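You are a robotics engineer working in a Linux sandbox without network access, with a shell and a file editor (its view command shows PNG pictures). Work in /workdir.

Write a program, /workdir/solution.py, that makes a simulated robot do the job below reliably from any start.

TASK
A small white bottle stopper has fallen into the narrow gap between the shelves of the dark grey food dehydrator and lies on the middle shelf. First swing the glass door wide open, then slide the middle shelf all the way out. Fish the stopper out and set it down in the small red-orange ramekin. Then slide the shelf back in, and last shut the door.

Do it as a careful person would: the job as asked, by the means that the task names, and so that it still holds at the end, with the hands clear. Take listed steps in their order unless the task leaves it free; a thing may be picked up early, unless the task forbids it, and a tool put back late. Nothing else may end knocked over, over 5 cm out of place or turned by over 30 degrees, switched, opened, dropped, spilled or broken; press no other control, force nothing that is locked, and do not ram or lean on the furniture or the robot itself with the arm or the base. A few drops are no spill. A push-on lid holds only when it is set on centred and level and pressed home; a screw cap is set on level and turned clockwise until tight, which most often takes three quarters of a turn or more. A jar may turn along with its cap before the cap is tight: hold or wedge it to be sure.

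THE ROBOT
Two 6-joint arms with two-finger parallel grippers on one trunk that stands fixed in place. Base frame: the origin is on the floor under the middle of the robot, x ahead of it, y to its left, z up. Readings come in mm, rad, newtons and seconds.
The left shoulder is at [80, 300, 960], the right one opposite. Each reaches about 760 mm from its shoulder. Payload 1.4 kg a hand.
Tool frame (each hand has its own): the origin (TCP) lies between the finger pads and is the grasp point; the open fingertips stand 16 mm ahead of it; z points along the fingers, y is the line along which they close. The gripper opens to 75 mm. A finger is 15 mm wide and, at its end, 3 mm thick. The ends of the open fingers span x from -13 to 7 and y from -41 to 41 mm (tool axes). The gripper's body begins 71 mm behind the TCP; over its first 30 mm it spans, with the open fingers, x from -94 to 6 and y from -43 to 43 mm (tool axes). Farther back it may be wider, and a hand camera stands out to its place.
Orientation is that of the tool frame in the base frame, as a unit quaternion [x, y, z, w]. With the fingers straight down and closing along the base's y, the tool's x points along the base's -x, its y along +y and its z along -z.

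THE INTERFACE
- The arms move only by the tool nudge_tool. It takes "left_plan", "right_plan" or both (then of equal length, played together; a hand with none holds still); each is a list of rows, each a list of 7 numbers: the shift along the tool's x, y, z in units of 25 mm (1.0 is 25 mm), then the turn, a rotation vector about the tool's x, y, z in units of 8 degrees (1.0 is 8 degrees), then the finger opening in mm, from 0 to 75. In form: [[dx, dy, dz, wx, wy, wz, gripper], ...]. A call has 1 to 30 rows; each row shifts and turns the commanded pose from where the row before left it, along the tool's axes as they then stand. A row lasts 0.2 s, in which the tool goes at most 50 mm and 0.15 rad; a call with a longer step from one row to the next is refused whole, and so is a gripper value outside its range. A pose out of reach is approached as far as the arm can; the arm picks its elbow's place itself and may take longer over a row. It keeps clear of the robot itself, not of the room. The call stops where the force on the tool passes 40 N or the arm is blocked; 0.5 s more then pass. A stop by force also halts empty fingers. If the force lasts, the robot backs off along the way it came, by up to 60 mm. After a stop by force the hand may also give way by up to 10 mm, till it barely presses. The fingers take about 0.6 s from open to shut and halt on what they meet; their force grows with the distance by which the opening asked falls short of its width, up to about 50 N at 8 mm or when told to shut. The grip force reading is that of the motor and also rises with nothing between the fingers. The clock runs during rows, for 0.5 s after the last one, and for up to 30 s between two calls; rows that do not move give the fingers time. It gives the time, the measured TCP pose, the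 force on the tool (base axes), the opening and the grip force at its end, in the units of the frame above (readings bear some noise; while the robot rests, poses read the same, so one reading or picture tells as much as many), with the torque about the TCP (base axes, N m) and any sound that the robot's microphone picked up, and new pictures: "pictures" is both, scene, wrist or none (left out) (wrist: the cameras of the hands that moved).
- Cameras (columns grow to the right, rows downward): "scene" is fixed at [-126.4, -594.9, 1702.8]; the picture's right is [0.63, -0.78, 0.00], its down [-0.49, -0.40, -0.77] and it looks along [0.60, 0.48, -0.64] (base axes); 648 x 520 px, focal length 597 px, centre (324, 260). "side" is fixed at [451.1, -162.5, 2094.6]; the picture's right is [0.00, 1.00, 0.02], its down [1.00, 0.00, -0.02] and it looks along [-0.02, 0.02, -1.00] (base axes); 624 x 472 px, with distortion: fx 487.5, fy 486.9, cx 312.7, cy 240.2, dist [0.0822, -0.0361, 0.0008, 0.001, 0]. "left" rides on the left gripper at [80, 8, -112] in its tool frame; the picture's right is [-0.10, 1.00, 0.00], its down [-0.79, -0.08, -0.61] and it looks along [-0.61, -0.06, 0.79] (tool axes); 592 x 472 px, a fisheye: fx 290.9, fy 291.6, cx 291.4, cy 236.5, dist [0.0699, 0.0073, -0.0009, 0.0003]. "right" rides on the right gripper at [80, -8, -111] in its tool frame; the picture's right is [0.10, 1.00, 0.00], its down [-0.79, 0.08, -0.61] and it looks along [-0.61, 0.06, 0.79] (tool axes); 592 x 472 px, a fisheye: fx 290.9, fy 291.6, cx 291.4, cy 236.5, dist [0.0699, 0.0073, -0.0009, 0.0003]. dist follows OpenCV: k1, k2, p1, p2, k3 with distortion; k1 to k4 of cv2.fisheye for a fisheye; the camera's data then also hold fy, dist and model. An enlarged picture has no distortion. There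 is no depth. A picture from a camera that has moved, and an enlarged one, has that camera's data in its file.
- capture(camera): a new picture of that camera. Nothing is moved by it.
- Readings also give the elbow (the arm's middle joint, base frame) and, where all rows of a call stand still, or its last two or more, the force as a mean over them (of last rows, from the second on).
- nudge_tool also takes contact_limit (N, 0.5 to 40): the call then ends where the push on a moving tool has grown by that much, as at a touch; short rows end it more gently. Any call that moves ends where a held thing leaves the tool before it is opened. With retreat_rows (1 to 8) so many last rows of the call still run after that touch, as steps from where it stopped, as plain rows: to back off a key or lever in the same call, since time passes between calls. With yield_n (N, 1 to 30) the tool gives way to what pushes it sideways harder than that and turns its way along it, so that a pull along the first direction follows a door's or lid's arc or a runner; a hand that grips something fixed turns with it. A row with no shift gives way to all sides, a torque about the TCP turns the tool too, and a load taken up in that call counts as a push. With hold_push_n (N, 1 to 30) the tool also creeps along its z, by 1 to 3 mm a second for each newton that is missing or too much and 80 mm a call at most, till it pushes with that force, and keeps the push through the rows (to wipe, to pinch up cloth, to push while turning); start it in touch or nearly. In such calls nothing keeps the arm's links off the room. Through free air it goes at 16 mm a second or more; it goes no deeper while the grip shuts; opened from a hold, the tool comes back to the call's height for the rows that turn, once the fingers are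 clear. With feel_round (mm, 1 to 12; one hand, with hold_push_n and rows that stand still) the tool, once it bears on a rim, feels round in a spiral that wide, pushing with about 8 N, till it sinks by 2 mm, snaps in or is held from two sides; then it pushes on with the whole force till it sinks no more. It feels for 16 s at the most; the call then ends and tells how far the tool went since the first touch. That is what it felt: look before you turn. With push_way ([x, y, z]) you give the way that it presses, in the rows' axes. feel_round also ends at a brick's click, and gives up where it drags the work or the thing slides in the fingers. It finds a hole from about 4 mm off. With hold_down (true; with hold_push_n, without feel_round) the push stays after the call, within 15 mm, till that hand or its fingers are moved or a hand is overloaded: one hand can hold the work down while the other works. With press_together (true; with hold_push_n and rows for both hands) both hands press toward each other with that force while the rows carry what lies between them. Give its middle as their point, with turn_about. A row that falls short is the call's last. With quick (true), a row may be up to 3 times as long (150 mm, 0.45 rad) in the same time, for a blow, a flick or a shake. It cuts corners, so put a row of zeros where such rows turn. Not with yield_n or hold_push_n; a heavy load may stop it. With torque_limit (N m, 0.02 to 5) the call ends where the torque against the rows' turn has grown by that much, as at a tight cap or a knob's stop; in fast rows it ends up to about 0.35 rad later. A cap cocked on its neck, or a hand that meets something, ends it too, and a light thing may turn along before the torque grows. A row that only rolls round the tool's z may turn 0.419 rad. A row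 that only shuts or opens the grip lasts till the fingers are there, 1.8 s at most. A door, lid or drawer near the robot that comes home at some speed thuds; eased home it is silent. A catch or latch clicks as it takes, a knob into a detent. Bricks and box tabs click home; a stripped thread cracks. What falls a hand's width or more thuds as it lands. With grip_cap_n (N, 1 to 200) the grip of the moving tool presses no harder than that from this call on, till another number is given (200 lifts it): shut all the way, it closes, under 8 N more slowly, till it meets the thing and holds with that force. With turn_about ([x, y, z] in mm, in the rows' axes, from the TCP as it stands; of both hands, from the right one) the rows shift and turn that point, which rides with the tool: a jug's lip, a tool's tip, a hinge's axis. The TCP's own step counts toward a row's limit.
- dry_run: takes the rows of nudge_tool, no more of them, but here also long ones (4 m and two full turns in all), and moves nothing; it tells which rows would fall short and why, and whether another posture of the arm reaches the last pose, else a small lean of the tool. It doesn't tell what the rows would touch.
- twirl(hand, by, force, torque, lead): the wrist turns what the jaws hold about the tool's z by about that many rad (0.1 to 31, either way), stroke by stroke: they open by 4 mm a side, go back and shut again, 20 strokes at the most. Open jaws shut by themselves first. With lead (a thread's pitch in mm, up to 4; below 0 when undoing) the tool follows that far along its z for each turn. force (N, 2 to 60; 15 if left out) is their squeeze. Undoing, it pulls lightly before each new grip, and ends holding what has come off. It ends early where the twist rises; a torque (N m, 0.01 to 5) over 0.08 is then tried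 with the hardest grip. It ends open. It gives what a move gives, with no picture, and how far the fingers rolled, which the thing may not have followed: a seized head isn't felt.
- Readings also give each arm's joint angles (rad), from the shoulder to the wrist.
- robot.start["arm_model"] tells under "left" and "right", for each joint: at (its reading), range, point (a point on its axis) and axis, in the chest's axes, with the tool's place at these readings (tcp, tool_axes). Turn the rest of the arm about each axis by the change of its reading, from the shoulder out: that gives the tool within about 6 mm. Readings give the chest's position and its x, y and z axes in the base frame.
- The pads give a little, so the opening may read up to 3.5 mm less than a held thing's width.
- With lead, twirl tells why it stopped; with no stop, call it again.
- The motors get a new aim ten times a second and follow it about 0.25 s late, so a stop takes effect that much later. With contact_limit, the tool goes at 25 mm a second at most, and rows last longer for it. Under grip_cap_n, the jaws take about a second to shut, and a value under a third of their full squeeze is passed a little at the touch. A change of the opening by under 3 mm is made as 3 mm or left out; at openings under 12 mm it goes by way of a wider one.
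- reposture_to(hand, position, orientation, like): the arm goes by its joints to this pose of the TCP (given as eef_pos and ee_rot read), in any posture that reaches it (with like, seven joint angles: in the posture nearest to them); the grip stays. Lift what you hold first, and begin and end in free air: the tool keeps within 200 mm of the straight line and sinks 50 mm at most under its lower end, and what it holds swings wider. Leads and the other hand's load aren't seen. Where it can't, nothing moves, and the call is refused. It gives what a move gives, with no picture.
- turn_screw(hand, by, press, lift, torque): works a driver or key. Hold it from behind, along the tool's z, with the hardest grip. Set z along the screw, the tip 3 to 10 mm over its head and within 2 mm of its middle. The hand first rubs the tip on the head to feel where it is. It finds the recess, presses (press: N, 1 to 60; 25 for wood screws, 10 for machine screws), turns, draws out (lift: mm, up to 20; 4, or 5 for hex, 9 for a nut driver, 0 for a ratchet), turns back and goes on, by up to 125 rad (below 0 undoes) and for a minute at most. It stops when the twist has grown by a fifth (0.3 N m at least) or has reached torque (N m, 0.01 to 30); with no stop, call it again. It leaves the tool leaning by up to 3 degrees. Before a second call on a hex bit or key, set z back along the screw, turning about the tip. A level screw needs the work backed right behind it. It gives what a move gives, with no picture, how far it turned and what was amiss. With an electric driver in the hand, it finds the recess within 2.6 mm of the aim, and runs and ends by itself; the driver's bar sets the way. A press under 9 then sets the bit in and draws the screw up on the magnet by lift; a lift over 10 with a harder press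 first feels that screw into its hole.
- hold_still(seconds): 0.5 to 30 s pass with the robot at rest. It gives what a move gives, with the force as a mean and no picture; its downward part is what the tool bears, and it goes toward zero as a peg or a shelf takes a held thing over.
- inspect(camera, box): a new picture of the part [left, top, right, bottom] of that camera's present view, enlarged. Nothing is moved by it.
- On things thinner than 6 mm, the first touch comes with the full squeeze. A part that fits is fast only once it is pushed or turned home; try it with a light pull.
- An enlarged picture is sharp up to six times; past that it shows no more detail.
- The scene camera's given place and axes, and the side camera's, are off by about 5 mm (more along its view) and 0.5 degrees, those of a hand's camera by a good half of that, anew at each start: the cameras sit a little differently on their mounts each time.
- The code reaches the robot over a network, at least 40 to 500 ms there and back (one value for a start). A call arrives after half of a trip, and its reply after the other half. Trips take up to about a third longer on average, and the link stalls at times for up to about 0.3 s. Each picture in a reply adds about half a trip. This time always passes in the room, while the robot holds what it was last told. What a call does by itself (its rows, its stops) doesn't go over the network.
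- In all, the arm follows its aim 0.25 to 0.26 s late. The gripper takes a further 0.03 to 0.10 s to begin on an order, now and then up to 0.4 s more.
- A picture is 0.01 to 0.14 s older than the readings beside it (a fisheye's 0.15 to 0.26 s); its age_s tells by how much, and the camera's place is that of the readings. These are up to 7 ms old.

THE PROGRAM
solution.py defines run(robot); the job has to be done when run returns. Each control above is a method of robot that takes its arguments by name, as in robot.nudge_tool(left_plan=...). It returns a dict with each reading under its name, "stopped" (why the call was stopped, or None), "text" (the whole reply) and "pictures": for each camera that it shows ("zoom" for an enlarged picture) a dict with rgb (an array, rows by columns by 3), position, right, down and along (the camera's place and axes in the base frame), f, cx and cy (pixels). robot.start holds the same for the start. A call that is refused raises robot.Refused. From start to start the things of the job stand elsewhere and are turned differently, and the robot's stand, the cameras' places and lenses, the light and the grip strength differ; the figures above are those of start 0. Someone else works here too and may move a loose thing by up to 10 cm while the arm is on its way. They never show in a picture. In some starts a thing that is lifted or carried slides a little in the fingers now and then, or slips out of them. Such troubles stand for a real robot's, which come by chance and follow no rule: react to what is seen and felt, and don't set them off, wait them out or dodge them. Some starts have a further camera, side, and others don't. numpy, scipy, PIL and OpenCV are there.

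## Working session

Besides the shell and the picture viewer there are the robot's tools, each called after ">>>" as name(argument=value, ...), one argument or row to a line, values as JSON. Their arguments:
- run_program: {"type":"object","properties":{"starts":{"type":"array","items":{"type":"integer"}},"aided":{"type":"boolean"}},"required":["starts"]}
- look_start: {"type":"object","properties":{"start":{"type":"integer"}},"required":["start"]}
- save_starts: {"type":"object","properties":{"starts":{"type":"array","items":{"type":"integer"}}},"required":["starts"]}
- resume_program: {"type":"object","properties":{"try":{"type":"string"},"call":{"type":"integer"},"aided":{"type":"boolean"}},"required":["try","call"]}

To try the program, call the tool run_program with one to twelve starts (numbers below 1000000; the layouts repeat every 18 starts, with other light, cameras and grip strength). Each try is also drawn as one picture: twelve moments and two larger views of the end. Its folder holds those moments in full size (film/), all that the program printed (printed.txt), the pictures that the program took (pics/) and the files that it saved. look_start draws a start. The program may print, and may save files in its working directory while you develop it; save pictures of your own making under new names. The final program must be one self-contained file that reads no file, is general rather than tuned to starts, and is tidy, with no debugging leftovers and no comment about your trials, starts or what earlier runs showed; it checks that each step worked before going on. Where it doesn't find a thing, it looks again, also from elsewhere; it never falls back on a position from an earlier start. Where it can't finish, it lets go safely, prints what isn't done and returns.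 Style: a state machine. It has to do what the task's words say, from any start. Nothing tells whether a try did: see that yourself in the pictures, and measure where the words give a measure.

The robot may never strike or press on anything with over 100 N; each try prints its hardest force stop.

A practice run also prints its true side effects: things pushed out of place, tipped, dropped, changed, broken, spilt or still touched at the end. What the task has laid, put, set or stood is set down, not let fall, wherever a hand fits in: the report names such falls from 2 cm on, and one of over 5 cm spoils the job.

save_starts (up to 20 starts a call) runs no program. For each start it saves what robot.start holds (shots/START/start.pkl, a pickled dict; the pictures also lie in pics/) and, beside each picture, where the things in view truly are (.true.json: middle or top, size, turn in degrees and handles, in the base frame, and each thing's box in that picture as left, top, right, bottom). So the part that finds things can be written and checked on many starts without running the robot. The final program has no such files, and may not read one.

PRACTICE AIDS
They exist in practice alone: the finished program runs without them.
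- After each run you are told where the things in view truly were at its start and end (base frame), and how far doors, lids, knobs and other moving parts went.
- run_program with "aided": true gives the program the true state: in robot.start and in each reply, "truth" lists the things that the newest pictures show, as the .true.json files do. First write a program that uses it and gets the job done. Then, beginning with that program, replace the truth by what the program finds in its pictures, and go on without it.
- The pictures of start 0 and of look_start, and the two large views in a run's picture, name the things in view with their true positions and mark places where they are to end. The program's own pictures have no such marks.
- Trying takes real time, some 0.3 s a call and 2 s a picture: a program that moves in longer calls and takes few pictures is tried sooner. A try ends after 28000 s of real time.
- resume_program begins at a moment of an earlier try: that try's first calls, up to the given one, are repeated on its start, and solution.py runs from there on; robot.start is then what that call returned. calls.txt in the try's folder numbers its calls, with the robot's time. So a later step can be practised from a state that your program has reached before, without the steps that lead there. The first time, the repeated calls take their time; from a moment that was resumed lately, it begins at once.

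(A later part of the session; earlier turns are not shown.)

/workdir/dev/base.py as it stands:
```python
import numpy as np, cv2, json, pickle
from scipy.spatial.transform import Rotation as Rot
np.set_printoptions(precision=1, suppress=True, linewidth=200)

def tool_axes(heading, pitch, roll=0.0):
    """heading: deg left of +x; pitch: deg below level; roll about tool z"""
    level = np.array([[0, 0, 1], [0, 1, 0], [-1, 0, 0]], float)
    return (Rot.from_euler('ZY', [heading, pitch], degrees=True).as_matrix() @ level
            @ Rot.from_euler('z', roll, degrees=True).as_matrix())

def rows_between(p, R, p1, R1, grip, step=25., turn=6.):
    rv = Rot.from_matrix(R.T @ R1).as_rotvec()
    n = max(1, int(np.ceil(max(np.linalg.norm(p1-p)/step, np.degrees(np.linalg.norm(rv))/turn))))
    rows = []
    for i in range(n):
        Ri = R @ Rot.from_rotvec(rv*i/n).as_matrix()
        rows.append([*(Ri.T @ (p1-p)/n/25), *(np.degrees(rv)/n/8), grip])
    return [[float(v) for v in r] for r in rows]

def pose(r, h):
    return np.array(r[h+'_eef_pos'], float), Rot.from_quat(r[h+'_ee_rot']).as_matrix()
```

View /workdir/runs/002_start0/film.png

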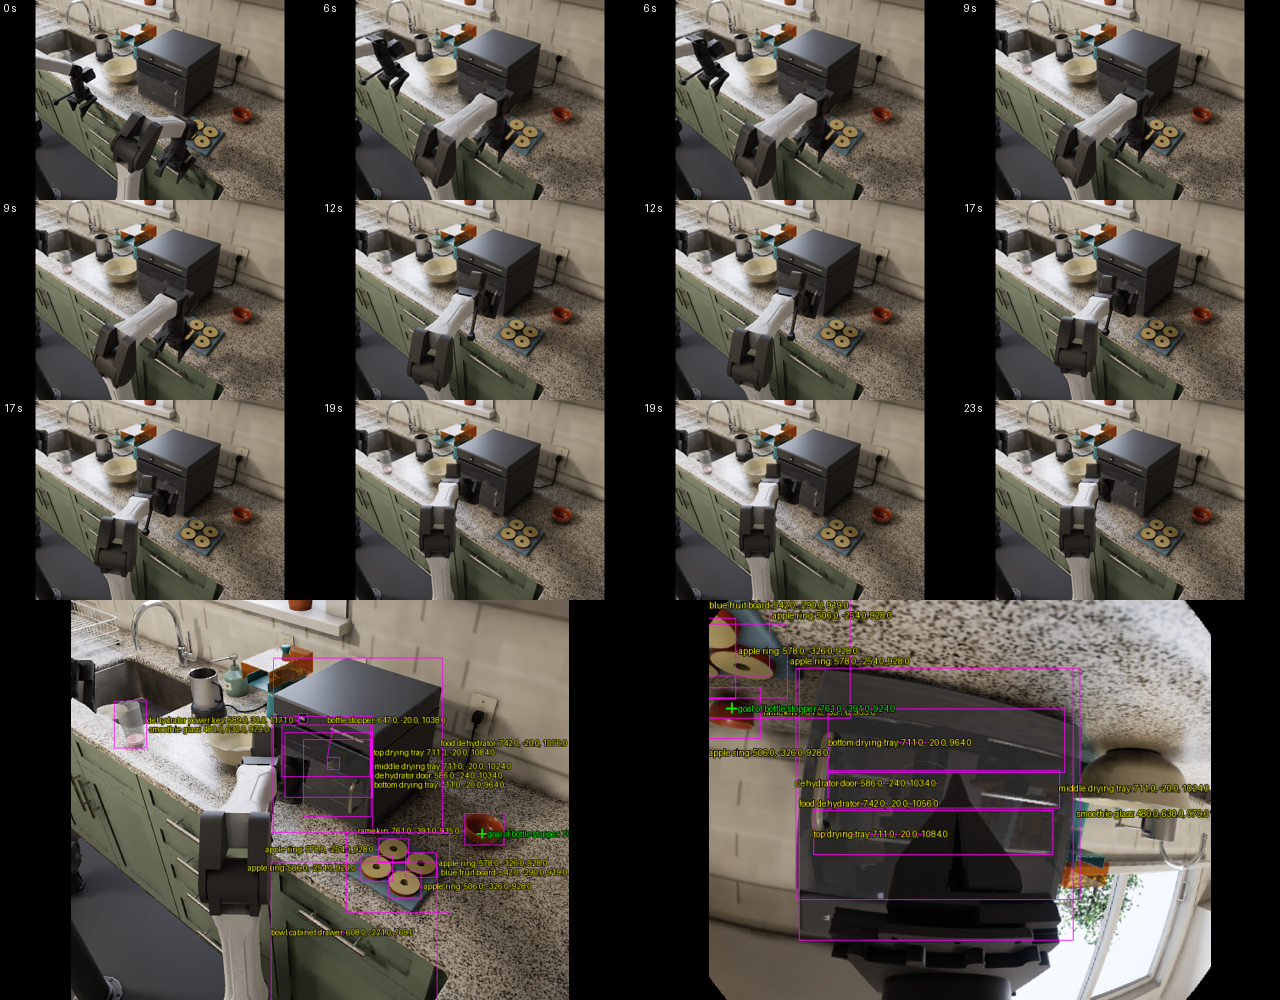

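```bash
cd /workdir; cat > dev/mont.py <<'E'
import sys
from PIL import Image, ImageDraw
import os
def mont(files,out,cols=3,rot=True,scale=1.0):
    ims=[]
    for f in files:
        im=Image.open(f).convert('RGB')
        if rot and (f.endswith('_right.png') or f.endswith('_left.png')): im=im.rotate(180)
        if scale!=1: im=im.resize((int(im.width*scale),int(im.height*scale)),Image.LANCZOS)
        ImageDraw.Draw(im).text((3,3),f.replace('runs/','').replace('pics/',''),fill=(255,255,0))
        ims.append(im)
    w=max(i.width for i in ims);h=max(i.height for i in ims)
    cols=min(cols,len(ims))
    W=Image.new('RGB',(w*cols,h*((len(ims)+cols-1)//cols)))
    for i,im in enumerate(ims): W.paste(im,((i%cols)*w,(i//cols)*h))
    W.save(out)
if __name__=='__main__':
    mont(sys.argv[3:],'/tmp/m.png',int(sys.argv[1]),scale=float(sys.argv[2]))
E
P=runs/002_start0/pics; python3 dev/mont.py 3 1 $P/001_zoom.png $P/002_zoom.png $P/003_zoom.png $P/008_right.png $P/011_right.png $P/013_zoom.png
```

```text
(no output)
```

View /tmp/m.png

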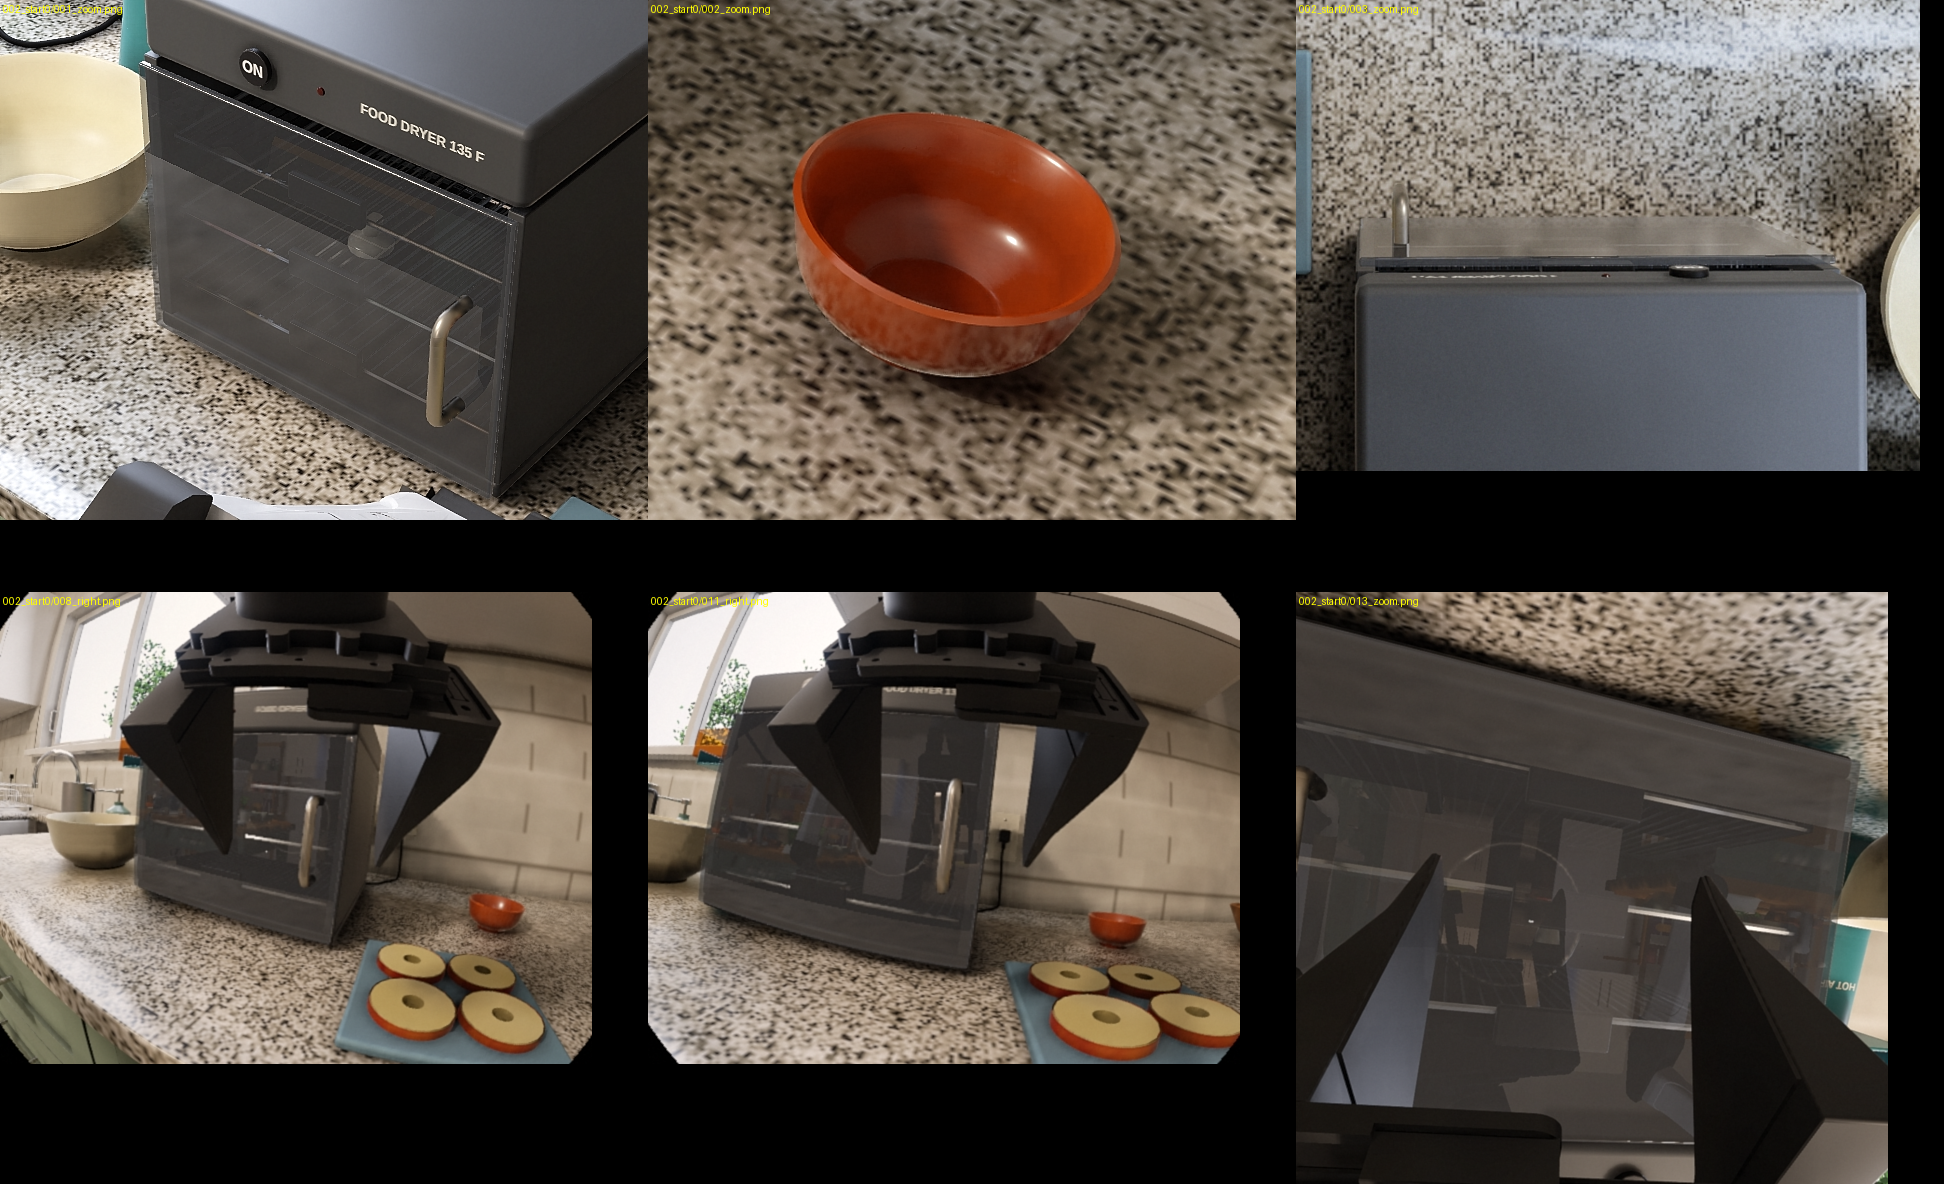

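```bash
cd /workdir; cat > dev/kin.py <<'E'
import numpy as np, pickle, sys
sys.path.insert(0,'/workdir/dev')
from base import *
from scipy.optimize import least_squares
st=pickle.load(open('/workdir/shots/0/start.pkl','rb'))
class Arm:
    def __init__(s,side,st=st):
        m=st['arm_model'][side]; k=[0,1,3,4,5,6]
        s.at=np.array(m['at'])[k]; s.rng=np.array(m['range'])[k]
        s.pt=np.array(m['point'])[k]+st['chest position']; s.ax=np.array(m['axis'])[k]
        s.ax/=np.linalg.norm(s.ax,axis=1)[:,None]
        s.tcp=np.array(m['tcp'])+st['chest position']; s.R=Rot.from_matrix(np.array(m['tool_axes']).T).as_matrix()
    def fk(s,q,pts=False):
        R=np.eye(3);t=np.zeros(3);P=[]
        for i in range(6):
            P.append(R@s.pt[i]+t)
            Ri=Rot.from_rotvec(s.ax[i]*(q[i]-s.at[i])).as_matrix()
            t=t+R@(s.pt[i]-Ri@s.pt[i]); R=R@Ri
        if pts: return np.array(P)
        return R@s.tcp+t,R@s.R
    def ik(s,p,R,q0=None):
        q0=s.at if q0 is None else q0
        def f(q):
            a,A=s.fk(q); return np.r_[a-p,200*Rot.from_matrix(A@R.T).as_rotvec()]
        lo=s.rng[:,0].copy(); lo[2]=0.26
        r=least_squares(f,np.clip(q0,lo+1e-3,s.rng[:,1]-1e-3),bounds=(lo,s.rng[:,1]))
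        return r.x,np.linalg.norm(r.fun)
def rz(a): return Rot.from_euler('z',a,degrees=True).as_matrix()
PIV=[(587,128),(637,78),(637,128),(687,128),(537,-22)]
if __name__=='__main__':
    np.set_printoptions(precision=2)
    A=Arm('right'); 
    print(A.fk([0.66,0.236,1.576,0.419,1.963,0.291])[0])
    for pv in PIV:
        print(pv)
        for th,hd,pi in [(0,0,30),(30,0,30),(50,0,30),(70,0,30),(90,0,30),(90,10,30),(100,-10,30),(110,-20,30),(110,-10,45),(110,-20,60),(110,0,60)]:
            p=np.r_[pv,1034]+rz(-th)@[-31,-268,0]
            q,e=A.ik(p,tool_axes(hd,pi))
            print('  ',th,hd,pi,p.round(),q,round(e,1),A.fk(q,True)[3].round(),A.fk(q,True)[4].round())
E
python3 dev/kin.py
```

```text
[ 480.36  -39.5  1040.6 ]
(587, 128)
   0 0 30 [ 556. -140. 1034.] [0.4  0.28 1.61 0.24 1.92 0.21] 0.0 [ 376. -165. 1195.] [ 453. -132. 1189.]
   30 0 30 [ 426.  -89. 1034.] [ 0.71 -0.03  1.93  0.32  2.17  0.41] 0.0 [ 260. -127. 1200.] [ 322.  -73. 1187.]
   50 0 30 [ 362.  -21. 1034.] [1.   0.04 1.83 0.52 2.39 0.66] 0.0 [ 212.  -63. 1209.] [ 255.    4. 1182.]
   70 0 30 [ 325.   65. 1034.] [1.2  0.31 1.47 0.79 2.51 0.91] 0.0 [ 188.   29. 1218.] [ 215.   97. 1176.]
   90 0 30 [ 319.  159. 1034.] [1.28 0.77 0.74 1.16 2.55 1.03] 0.0 [ 188.  127. 1222.] [ 207.  193. 1173.]
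   90 10 30 [ 319.  159. 1034.] [1.26 0.57 1.12 0.78 2.45 0.76] 0.0 [ 185.   94. 1213.] [ 208.  167. 1180.]
   100 -10 30 [ 328.  205. 1034.] [1.29 1.07 0.26 1.36 2.61 1.14] 34.5 [ 190.  156. 1206.] [ 209.  222. 1157.]
   110 -20 30 [ 346.  249. 1034.] [1.29 1.12 0.26 1.2  2.67 1.14] 77.8 [ 196.  166. 1183.] [ 217.  236. 1142.]
   110 -10 45 [ 346.  249. 1034.] [1.23 1.06 0.26 1.25 2.35 1.09] 73.3 [ 219.  145. 1208.] [ 244.  214. 1168.]
   110 -20 60 [ 346.  249. 1034.] [1.16 1.03 0.26 1.38 2.11 1.34] 97.4 [ 245.  127. 1221.] [ 273.  190. 1173.]
   110 0 60 [ 346.  249. 1034.] [1.16 1.03 0.26 1.28 2.05 0.99] 79.9 [ 247.  125. 1222.] [ 277.  193. 1181.]
(637, 78)
   0 0 30 [ 606. -190. 1034.] [0.25 0.4  1.45 0.26 1.79 0.13] 0.0 [ 422. -206. 1193.] [ 504. -185. 1189.]
   30 0 30 [ 476. -139. 1034.] [0.5  0.01 1.91 0.23 2.   0.27] 0.0 [ 300. -168. 1196.] [ 373. -128. 1188.]
   50 0 30 [ 412.  -71. 1034.] [ 0.78 -0.01  1.91  0.36  2.23  0.46] 0.0 [ 249. -111. 1202.] [ 307.  -53. 1186.]
   70 0 30 [ 375.   15. 1034.] [1.02 0.18 1.67 0.56 2.4  0.69] 0.0 [ 227.  -27. 1210.] [ 268.   40. 1182.]
   90 0 30 [ 369.  109. 1034.] [1.14 0.54 1.16 0.82 2.48 0.83] 0.0 [ 229.   70. 1215.] [ 260.  138. 1178.]
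   90 10 30 [ 369.  109. 1034.] [1.12 0.41 1.37 0.56 2.35 0.6 ] 0.0 [ 226.   40. 1207.] [ 261.  113. 1183.]
   100 -10 30 [ 378.  155. 1034.] [1.17 1.04 0.26 1.38 2.58 1.07] 12.5 [ 241.  132. 1215.] [ 267.  195. 1167.]
   110 -20 30 [ 396.  199. 1034.] [1.18 1.09 0.26 1.24 2.64 1.1 ] 56.0 [ 244.  145. 1192.] [ 271.  211. 1150.]
   110 -10 45 [ 396.  199. 1034.] [1.12 1.04 0.26 1.27 2.32 1.01] 55.0 [ 266.  120. 1217.] [ 298.  186. 1176.]
   110 -20 60 [ 396.  199. 1034.] [1.05 1.02 0.26 1.4  2.1  1.24] 82.3 [ 290.  100. 1227.] [ 324.  160. 1179.]
   110 0 60 [ 396.  199. 1034.] [1.04 1.01 0.26 1.3  2.02 0.89] 65.7 [ 292.   98. 1229.] [ 329.  161. 1188.]
(637, 128)
   0 0 30 [ 606. -140. 1034.] [0.36 0.46 1.36 0.3  1.88 0.19] 0.0 [ 425. -162. 1194.] [ 503. -133. 1189.]
   30 0 30 [ 476.  -89. 1034.] [0.62 0.12 1.79 0.28 2.1  0.35] 0.0 [ 305. -124. 1198.] [ 373.  -75. 1187.]
   50 0 30 [ 412.  -21. 1034.] [0.88 0.13 1.74 0.43 2.3  0.55] 0.0 [ 255.  -63. 1205.] [ 307.   -0. 1184.]
   70 0 30 [ 375.   65. 1034.] [1.09 0.37 1.42 0.68 2.44 0.76] 0.0 [ 231.   24. 1213.] [ 267.   93. 1180.]
   90 0 30 [ 369.  159. 1034.] [1.18 0.84 0.65 1.08 2.5  0.89] 0.0 [ 232.  121. 1217.] [ 260.  190. 1177.]
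   90 10 30 [ 369.  159. 1034.] [1.16 0.63 1.04 0.71 2.38 0.65] 0.0 [ 229.   91. 1209.] [ 260.  164. 1182.]
   100 -10 30 [ 378.  205. 1034.] [1.21 1.08 0.26 1.2  2.59 0.98] 36.7 [ 230.  147. 1197.] [ 256.  217. 1159.]
   110 -20 30 [ 396.  249. 1034.] [1.21 1.14 0.26 1.03 2.65 0.98] 80.1 [ 232.  159. 1172.] [ 260.  233. 1142.]
   110 -10 45 [ 396.  249. 1034.] [1.15 1.08 0.26 1.13 2.33 0.98] 79.9 [ 255.  136. 1199.] [ 286.  207. 1166.]
   110 -20 60 [ 396.  249. 1034.] [1.09 1.05 0.26 1.27 2.1  1.25] 106.8 [ 278.  117. 1212.] [ 312.  181. 1170.]
   110 0 60 [ 396.  249. 1034.] [1.08 1.05 0.26 1.18 2.03 0.9 ] 90.0 [ 280.  115. 1213.] [ 316.  183. 1178.]
(687, 128)
   0 0 30 [ 656. -140. 1034.] [0.33 0.68 1.02 0.42 1.85 0.17] 0.0 [ 474. -160. 1194.] [ 554. -133. 1189.]
   30 0 30 [ 526.  -89. 1034.] [0.55 0.27 1.61 0.29 2.04 0.3 ] 0.0 [ 352. -121. 1197.] [ 423.  -77. 1188.]
   50 0 30 [ 462.  -21. 1034.] [0.78 0.25 1.61 0.39 2.23 0.46] 0.0 [ 299.  -61. 1202.] [ 357.   -3. 1186.]
   70 0 30 [ 425.   65. 1034.] [0.98 0.45 1.31 0.61 2.38 0.65] 0.0 [ 274.   23. 1209.] [ 318.   89. 1183.]
   90 0 30 [ 419.  159. 1034.] [1.09 1.05 0.26 1.16 2.45 0.77] 0.3 [ 276.  118. 1213.] [ 311.  186. 1180.]
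   90 10 30 [ 419.  159. 1034.] [1.07 0.74 0.88 0.7  2.31 0.56] 0.0 [ 273.   90. 1205.] [ 312.  161. 1184.]
   100 -10 30 [ 428.  205. 1034.] [1.13 1.11 0.26 1.03 2.55 0.83] 42.2 [ 268.  137. 1187.] [ 301.  209. 1159.]
   110 -20 30 [ 446.  249. 1034.] [1.14 1.17 0.26 0.86 2.63 0.84] 85.6 [ 267.  151. 1159.] [ 301.  226. 1140.]
   110 -10 45 [ 446.  249. 1034.] [1.08 1.1  0.26 1.   2.3  0.87] 89.2 [ 288.  126. 1187.] [ 326.  197. 1162.]
   110 -20 60 [ 446.  249. 1034.] [1.02 1.07 0.26 1.16 2.09 1.15] 118.3 [ 308.  107. 1201.] [ 348.  171. 1166.]
   110 0 60 [ 446.  249. 1034.] [1.01 1.07 0.26 1.08 2.01 0.82] 102.2 [ 311.  104. 1201.] [ 353.  172. 1173.]
(537, -22)
   0 0 30 [ 506. -290. 1034.] [ 0.03 -0.04  1.98  0.16  1.6   0.02] 0.0 [ 320. -292. 1192.] [ 404. -289. 1189.]
   30 0 30 [ 376. -239. 1034.] [ 0.31 -0.52  2.31  0.32  1.84  0.16] 0.0 [ 194. -258. 1194.] [ 274. -232. 1189.]
   50 0 30 [ 312. -171. 1034.] [ 0.78 -0.58  2.31  0.53  2.23  0.46] 0.0 [ 149. -211. 1202.] [ 207. -153. 1186.]
   70 0 30 [ 275.  -85. 1034.] [ 1.17 -0.31  2.1   0.75  2.49  0.86] 0.0 [ 136. -123. 1216.] [ 165.  -55. 1177.]
   90 0 30 [ 269.    9. 1034.] [1.3  0.07 1.75 0.89 2.56 1.06] 0.0 [ 139.  -21. 1222.] [ 157.   43. 1172.]
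   90 10 30 [ 269.    9. 1034.] [ 1.27 -0.06  1.91  0.62  2.45  0.77] 0.0 [ 135.  -56. 1213.] [ 158.   17. 1180.]
   100 -10 30 [ 278.   55. 1034.] [1.32 0.42 1.28 1.3  2.61 1.41] 0.0 [ 156.   66. 1229.] [ 168.  114. 1161.]
   110 -20 30 [ 296.   99. 1034.] [1.29 0.7  0.86 1.54 2.62 1.57] 18.7 [ 180.  118. 1224.] [ 191.  159. 1152.]
   110 -10 45 [ 296.   99. 1034.] [1.22 0.71 0.72 1.54 2.34 1.32] 1.2 [ 206.  100. 1255.] [ 224.  149. 1189.]
   110 -20 60 [ 296.   99. 1034.] [1.13 0.67 0.76 1.54 2.09 1.41] 25.2 [ 239.   77. 1261.] [ 261.  124. 1195.]
   110 0 60 [ 296.   99. 1034.] [1.12 0.72 0.63 1.54 2.04 1.06] 2.6 [ 242.   79. 1270.] [ 266.  131. 1209.]
```

```bash
cd /workdir; cat >> dev/base.py <<'E'

def rz(a): return Rot.from_euler('z',a,degrees=True).as_matrix()
class Dev:
    def __init__(s, robot):
        s.robot=robot; s.r=robot.start
        s.cmd={h:pose(s.r,h) for h in ('left','right')}
        s.g={h:min(75.,s.r[h+'_opening']) for h in ('left','right')}
        s.T={}; s.n=0; s.note(s.r)
    def note(s,r):
        for t in r.get('truth',[]) if isinstance(r.get('truth'),list) else (r.get('truth') or {}).get('things',[]): s.T[t['name']]=t
    def tr(s):
        return [s.T.get(k,{}).get(v) for k,v in (('dehydrator door','now'),('middle drying tray','now'),('bottle stopper','centre'),('bottle stopper','tilt'))]
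    def path(s,h,pts,g=None,step=25.,turn=6.,tail=0,**kw):
        if g is not None: s.g[h]=g
        rows=[];c=s.cmd[h]
        for p,R in pts:
            p=np.array(p,float); rows+=rows_between(*c,p,R,s.g[h],step,turn); c=(p,R)
        rows+=[[0,0,0,0,0,0,s.g[h]]]*tail
        for i in range(0,len(rows),30):
            k=dict(kw)
            if i+30<len(rows): k.pop('pictures',None)
            r=s.robot.nudge_tool(**{h+'_plan':rows[i:i+30]},**k); s.n+=1
            if r['stopped']: break
        s.r=r; s.note(r)
        q,Q=pose(r,h)
        print(s.n,h[0],'t',r['time'],'cmd',c[0],'err',q-c[0],np.degrees(Rot.from_matrix(Q@c[1].T).as_rotvec()),'F',r[h+'_contact_force'],'g',r[h+'_opening'],r[h+'_grip_force'],s.tr(),r['stopped'] or '')
        extra=[l for l in r['text'].split('\n') if not l.startswith(('time','left_','right_','chest','right joints','left joints','truth'))]
        if extra: print('    ',extra)
        s.cmd[h]=(q,Q) if r['stopped'] else c
        return r
    def go(s,h,p,R=None,**kw): return s.path(h,[(p,s.cmd[h][1] if R is None else R)],**kw)
    def grip(s,h,g,**kw): return s.go(h,s.cmd[h][0],g=g,**kw)
    def snap(s,cam,box=None):
        r=s.robot.inspect(camera=cam,box=box) if box else s.robot.capture(camera=cam); s.n+=1; s.note(r)
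        print(s.n,'pic',cam,box,s.tr()); return r
E
cat > dev/e2.py <<'E'
def run(robot):
    d=Dev(robot)
    pv=np.array(d.T['dehydrator door']['pivot']); pv[2]=1034
    A=tool_axes
    x0=d.cmd['left'][0][0]
    d.path('left',[([x0,300,1030],A(0,80)),([200,560,1150],A(60,50))])
    H=lambda th,out=31,r=268: pv+rz(-th)@[-out,-r,0]
    d.path('right',[([x0,-300,1030],A(0,80)),(H(0)-[70,0,0],A(0,30))],pictures='wrist')
    d.go('right',H(0),g=50,step=10,pictures='wrist')
    d.grip('right',0,pictures='wrist')
    for a,b in ((0,4),(4,10),(10,30),(30,60)):
        d.path('right',[(H(t),A(-t/6,30)) for t in np.linspace(a,b,11)[1:]],pictures='both' if b in(10,60) else 'none')
    d.grip('right',28,pictures='wrist')
    d.go('right',H(60)-rz(-10)@[60,0,0],step=10,pictures='both')
    d.path('right',[(H(60)+[-60,-60,0],A(0,30)),(H(60,-60,230),A(40,30))],g=0,pictures='both')
    for a,b in ((60,85),(85,105),(105,110),(110,113)):
        d.path('right',[(H(t,-23,230),A(40+(t-60)*.5,30)) for t in np.linspace(a,b,11)[1:]],pictures='scene' if b in(105,113) else 'none')
    d.go('right',H(90,-23,230))
    d.go('right',pv+[-130,-148,0],A(10,35),g=75,pictures='both')
    d.snap('right',[200,150,400,310])
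    d.snap('scene',[270,170,400,290])
    d.go('right',pv+[-60,-230,30],A(25,35),pictures='wrist')
    d.snap('right',[200,110,400,270])
    print(json.dumps([t for k,t in d.T.items() if 'dry' in k or 'dehy' in k]))
E
cat dev/base.py dev/e2.py > solution.py
```

```text
(no output)
```

>>> run_program(
  starts=[0],
  aided=true,
)

```text
start 0: the program ran to its end; ended at 57 s after 21 calls; force stops 1, the hardest at 40 N; side effects: none; picture: runs/003_start0/film.png
truly, at the start (base frame, mm): dehydrator door middle [586.0, -24.0, 1034.0], turned to 0.0 degrees (shut 0.0, open 110.0); middle drying tray middle [711.0, -20.0, 1024.0], slid to 0.0 (shut 0.0, open 180.0); bottle stopper middle [647.0, -20.0, 1038.0], turned 90.0 degrees; ramekin middle [761.0, -391.0, 935.0], turned 144.0 degrees; apple ring middle [506.0, -326.0, 928.0], turned -90.0 degrees; apple ring middle [506.0, -254.0, 928.0], turned -90.0 degrees; blue fruit board middle [542.0, -290.0, 919.0], turned -90.0 degrees; apple ring middle [578.0, -326.0, 928.0], turned -90.0 degrees; apple ring middle [578.0, -254.0, 928.0], turned -90.0 degrees; linen chest top drawer middle [607.0, 296.0, 768.0], slid to 0.0 (shut 0.0, open 400.0); bowl cabinet drawer middle [608.0, -221.0, 769.0], slid to 0.0 (shut 0.0, open 400.0); popcorn bowl middle [642.0, 310.0, 960.0], turned -90.0 degrees; smoothie glass middle [480.0, 630.0, 979.0], turned 90.0 degrees; linen chest second drawer middle [607.0, 296.0, 603.0], slid to -0.0 (shut 0.0, open 400.0); strawberry middle [-19.0, -594.0, 934.0], turned 46.0 degrees
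truly, at the end (base frame, mm): dehydrator door middle [454.0, 190.0, 1034.0], turned to 103.1 degrees (shut 0.0, open 110.0); middle drying tray middle [713.0, -10.0, 1024.0], slid to 0.0 (shut 0.0, open 180.0); bottle stopper middle [648.0, -7.0, 1038.0], turned 87.0 degrees; ramekin middle [761.0, -391.0, 935.0], turned 144.0 degrees; dehydrator power key middle [595.0, 48.0, 1171.0], slid to -0.0 (shut 0.0, open 3.0); apple ring middle [506.0, -254.0, 928.0], turned -90.0 degrees; top drying tray middle [713.0, -10.0, 1084.0], slid to 0.0 (shut 0.0, open 180.0); apple ring middle [578.0, -254.0, 928.0], turned -90.0 degrees; bottom drying tray middle [713.0, -10.0, 964.0], slid to 0.0 (shut 0.0, open 180.0); blue fruit board middle [542.0, -290.0, 919.0], turned -90.0 degrees; apple ring middle [506.0, -326.0, 928.0], turned -90.0 degrees; food dehydrator middle [744.0, -12.0, 1056.0], turned -94.0 degrees; apple ring middle [578.0, -326.0, 928.0], turned -90.0 degrees; bowl cabinet drawer middle [608.0, -221.0, 769.0], slid to 0.0 (shut 0.0, open 400.0); smoothie glass middle [480.0, 630.0, 979.0], turned 90.0 degrees; kernel measuring cup middle [742.0, 170.0, 942.0], turned -90.0 degrees
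truly, parts that move: dehydrator door turns from 0 (shut) to 110 (open) degrees: 0 at the start, 0 to 103.1 on the way, 103.1 at the end; middle drying tray slides from 0 (shut) to 180 (open) mm: 0 at the start, 0 to 0 on the way, 0 at the end; linen chest top drawer slides from 0 (shut) to 400 (open) mm: 0 at the start, 0 to 0 on the way, 0 at the end; bowl cabinet drawer slides from 0 (shut) to 400 (open) mm: 0 at the start, 0 to 0 on the way, 0 at the end; linen chest second drawer slides from 0 (shut) to 400 (open) mm: -0 at the start, -0 to -0 on the way, -0 at the end; dehydrator power key slides from 0 (shut) to 3 (open) mm: -0 at the start, -0 to -0 on the way, -0 at the end; top drying tray slides from 0 (shut) to 180 (open) mm: 0 at the start, 0 to 0 on the way, 0 at the end; bottom drying tray slides from 0 (shut) to 180 (open) mm: 0 at the start, 0 to 0 on the way, 0 at the end
o far: 1, the hardest at 40 N']
13 r t 41.0 cmd [ 358.9  165.3 1034. ] err [3.  2.1 4.4] [ 0.7 -0.7 -0.5] F [-4.2, -5.1, -1.8] g 0.0 0.0 [95.2, 0.0, [648.0, -7.0, 1038.0], 0] 
     ['stops so far: 1, the hardest at 40 N']
14 r t 44.2 cmd [ 363.   185.1 1034. ] err [4.3 0.7 5.1] [ 1.  -0.8 -0.5] F [-4.7, -8.1, -2.8] g 0.0 0.0 [100.1, 0.0, [648.0, -7.0, 1038.0], 0] 
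     ['stops so far: 1, the hardest at 40 N']
15 r t 47.2 cmd [ 366.3  196.7 1034. ] err [2.9 0.6 5.4] [ 1.  -0.7 -0.4] F [-2.5, -5.6, -1.7] g 0.0 0.0 [103.0, 0.0, [648.0, -7.0, 1038.0], 0] 
     ['stops so far: 1, the hardest at 40 N']
16 r t 49.1 cmd [ 357.  105. 1034.] err [ 0.8  4.  -4.7] [-0.2  0.   0. ] F [4.0, 5.8, 2.0] g 0.0 0.1 [103.1, 0.0, [648.0, -7.0, 1038.0], 0] 
     ['stops so far: 1, the hardest at 40 N']
17 r t 52.1 cmd [ 457.  -20. 1034.] err [1.8 4.9 2.3] [ 0.7 -0.7  0.8] F [-4.5, -4.2, -3.9] g 75.1 0.1 [103.1, 0.0, [648.0, -7.0, 1038.0], 0] 
     ['stops so far: 1, the hardest at 40 N']
18 pic right [200, 150, 400, 310] [103.1, 0.0, [648.0, -7.0, 1038.0], 0]
19 pic scene [270, 170, 400, 290] [103.1, 0.0, [648.0, -7.0, 1038.0], 0]
20 r t 55.8 cmd [ 527. -102. 1064.] err [2.8 4.7 3.6] [ 0.9 -1.4 -0.1] F [-7.1, -2.4, -4.3] g 75.1 0.1 [103.1, 0.0, [648.0, -7.0, 1038.0], 0] 
     ['stops so far: 1, the hardest at 40 N']
21 pic right [200, 110, 400, 270] [103.1, 0.0, [648.0, -7.0, 1038.0], 0]
[{"name": "dehydrator door", "centre": [454.0, 190.0, 1034.0], "handles": [[351.0, 253.0, 1034.0]], "moves": "turns", "axis": [0.0, 0.0, -1.0], "pivot": [599.0, 146.0, 914.0], "now": 103.1, "shut_open": [0.0, 110.0]}, {"name": "middle drying tray", "centre": [713.0, -10.0, 1024.0], "handles": [[600.0, -3.0, 1032.0]], "moves": "slides", "axis": [-1.0, 0.07, 0.0], "now": 0.0, "shut_open": [0.0, 180.0]}, {"name": "dehydrator power key", "centre": [595.0, 48.0, 1171.0], "handles": [[592.0, 48.0, 1171.0]], "moves": "slides", "axis": [1.0, -0.07, 0.0], "now": -0.0, "shut_open": [0.0, 3.0]}, {"name": "top drying tray", "centre": [713.0, -10.0, 1084.0], "handles": [[600.0, -3.0, 1092.0]], "moves": "slides", "axis": [-1.0, 0.07, 0.0], "now": 0.0, "shut_open": [0.0, 180.0]}, {"name":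 "bottom drying tray", "centre": [713.0, -10.0, 964.0], "handles": [[600.0, -3.0, 972.0]], "moves": "slides", "axis": [-1.0, 0.07, 0.0], "now": 0.0, "shut_open": [0.0, 180.0]}, {"name": "food dehydrator", "centre": [744.0, -12.0, 1056.0], "size": [300.0, 300.0, 285.0], "yaw": -94.0, "tilt": 0, "foot_top_z": [914.0, 1199.0]}]
```

```bash
cd /workdir; grep -v "stops so far: 1, the hardest at 40 N'\]$" runs/003_start0/printed.txt | head -16 | cut -c1-330; P=runs/003_start0/pics; ls $P | grep png | tr '\n' ' '
```

```text
1 l t 4.5 cmd [ 200.  560. 1150.] err [-0.7 -5.2 -2.6] [-0.3  0.9 -0.3] F [-0.1, -2.9, -4.8] g 75.1 0.1 [0.0, 0.0, [647.0, -20.0, 1038.0], 0] 
2 r t 8.8 cmd [ 486. -140. 1034.] err [-2.1 -0.4  4.4] [ 0.5 -0.4 -0.1] F [3.4, 0.9, 2.5] g 75.1 0.0 [0.0, 0.0, [647.0, -20.0, 1038.0], 0] 
3 r t 11.3 cmd [ 556. -140. 1034.] err [-1.5  1.5  2.8] [ 0.5 -0.6 -0.2] F [-5.3, -1.5, -2.7] g 50.0 0.0 [0.0, 0.0, [647.0, -20.0, 1038.0], 0] 
4 r t 13.1 cmd [ 556. -140. 1034.] err [-1.   2.6  2.7] [ 1.5 -0.4 -0.8] F [-3.4, -2.2, 0.0] g 9.7 50.2 [-0.0, 0.0, [647.0, -20.0, 1038.0], 0] 
5 r t 16.3 cmd [ 537.4 -137.2 1034. ] err [14.4  1.4  4.1] [ 2.1 -2.2 -0.5] F [10.2, 1.4, -0.3] g 9.7 49.9 [0.3, 0.0, [647.0, -20.0, 1038.0], 0] 
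6 r t 19.2 cmd [ 509.9 -130.5 1034. ] err [7.4 1.4 2.9] [ 2.3 -1.4 -1.2] F [6.1, 2.0, 1.8] g 9.7 49.7 [7.8, 0.0, [647.0, -20.0, 1038.0], 0] 
7 r t 22.5 cmd [ 426.2  -88.6 1034. ] err [ 9.1 -3.   1.2] [ 2.9 -1.4 -3.3] F [1.7, -2.8, 0.2] g 9.7 50.1 [26.5, 0.0, [647.0, -20.0, 1038.0], 0] 
8 r t 25.6 cmd [ 339.4   20.8 1034. ] err [-5.1  1.9 -2.4] [ 3.8  0.5 -1.6] F [-5.3, -12.8, 0.5] g 9.9 50.2 [58.9, 0.0, [647.0, -20.0, 1038.0], 0] 
9 r t 28.5 cmd [ 339.4   20.8 1034. ] err [-6.2  3.1 -2.1] [ 5.3  0.4 -2.3] F [0.0, 1.5, 0.5] g 27.7 0.0 [58.5, 0.0, [647.0, -20.0, 1038.0], 0] 
     ["right hand out of reach, approached as far as the arm can: row 1 (row 1: the arm can't take that pose from this posture; short by 0.0 mm and 0.105 rad)"]
10 r t 31.0 cmd [ 280.3   31.3 1034. ] err [ 0.4 -1.1  0.2] [ 5.5  0.9 -2.3] F [1.1, -4.6, -3.3] g 27.7 0.0 [58.5, 0.0, [647.0, -20.0, 1038.0], 0] 
11 r t 34.2 cmd [ 417.8  -39.  1034. ] err [-66.5 -16.   -8.3] [  1.6   3.5 -13.6] F [-3.0, -3.1, -1.0] g 0.0 0.0 [52.3, 0.0, [647.0, -13.0, 1038.0], 0] stopped in row 10 (right hand): the force on the tool passed its limit at 40 N (the readings are from after the stop); the commanded pose is now the measured one
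     ['stops so far: 1, the hardest at 40 N', 'stopped in row 10 (right hand): the force on the tool passed its limit at 40 N (the readings are from after the stop); the commanded pose is now the measured one']
12 r t 38.0 cmd [ 359.9   85.  1034. ] err [2.6 1.2 3.1] [ 0.8 -0.8 -0.3] F [-3.0, -4.9, -1.9] g 0.0 0.1 [77.0, 0.0, [648.0, -7.0, 1038.0], 0] 
13 r t 41.0 cmd [ 358.9  165.3 1034. ] err [3.  2.1 4.4] [ 0.7 -0.7 -0.5] F [-4.2, -5.1, -1.8] g 0.0 0.0 [95.2, 0.0, [648.0, -7.0, 1038.0], 0] 
14 r t 44.2 cmd [ 363.   185.1 1034. ] err [4.3 0.7 5.1] [ 1.  -0.8 -0.5] F [-4.7, -8.1, -2.8] g 0.0 0.0 [100.1, 0.0, [648.0, -7.0, 1038.0], 0] 
000_left.png 000_right.png 000_scene.png 000_side.png 002_right.png 004_right.png 005_right.png 008_right.png 008_scene.png 010_right.png 010_scene.png 011_right.png 012_right.png 012_scene.png 013_right.png 013_scene.png 015_scene.png 017_scene.png 019_right.png 019_scene.png 020_zoom.png 021_zoom.png 022_right.png 023_zoom.png 
```

View /workdir/runs/003_start0/film.png

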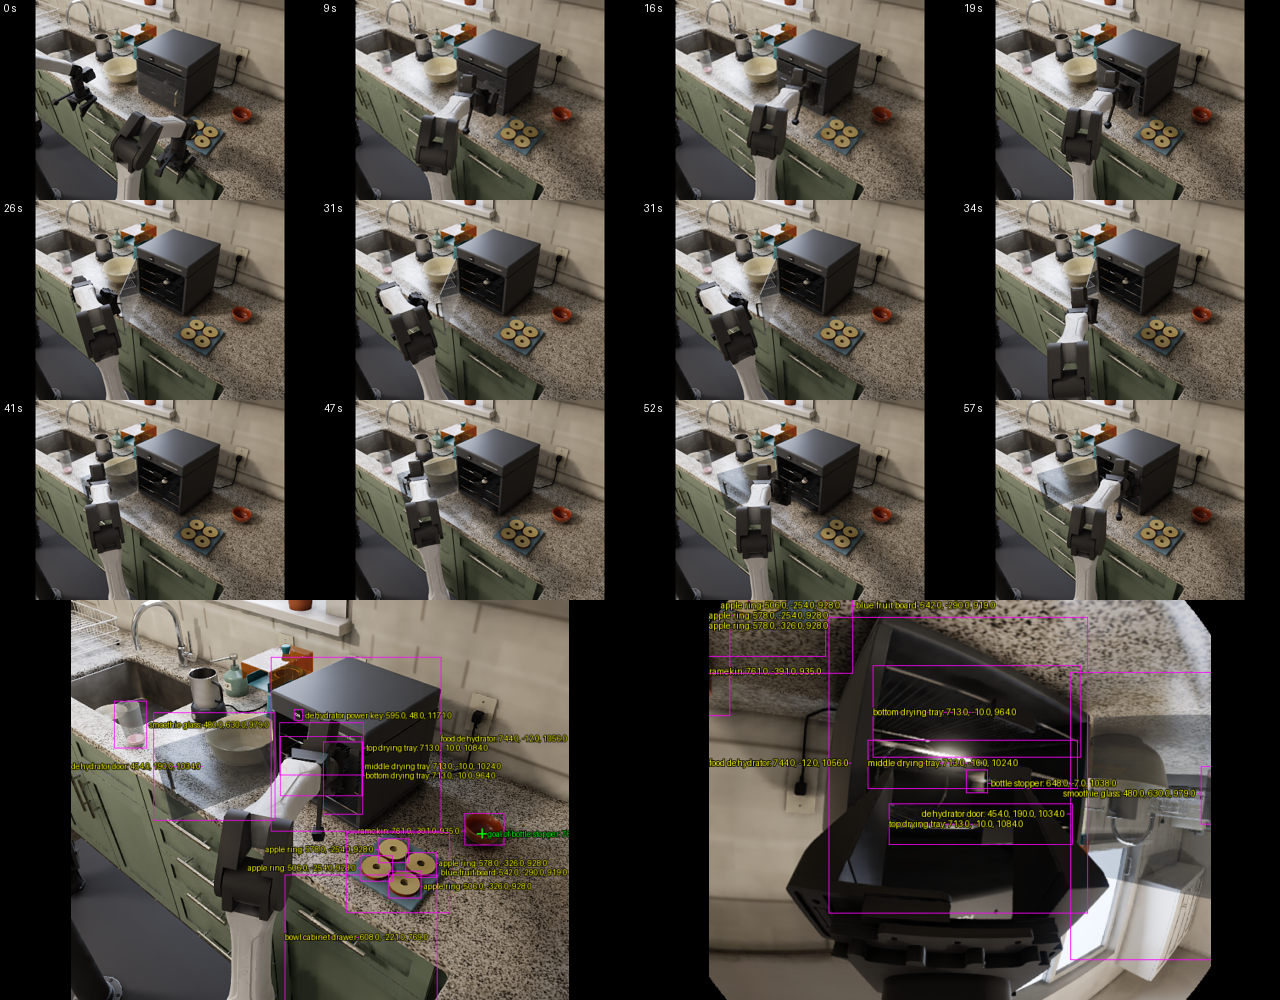

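```bash
cd /workdir; P=runs/003_start0/pics; python3 dev/mont.py 3 1 $P/004_right.png $P/010_right.png $P/019_right.png $P/020_zoom.png $P/021_zoom.png $P/023_zoom.png
```

```text
(no output)
```

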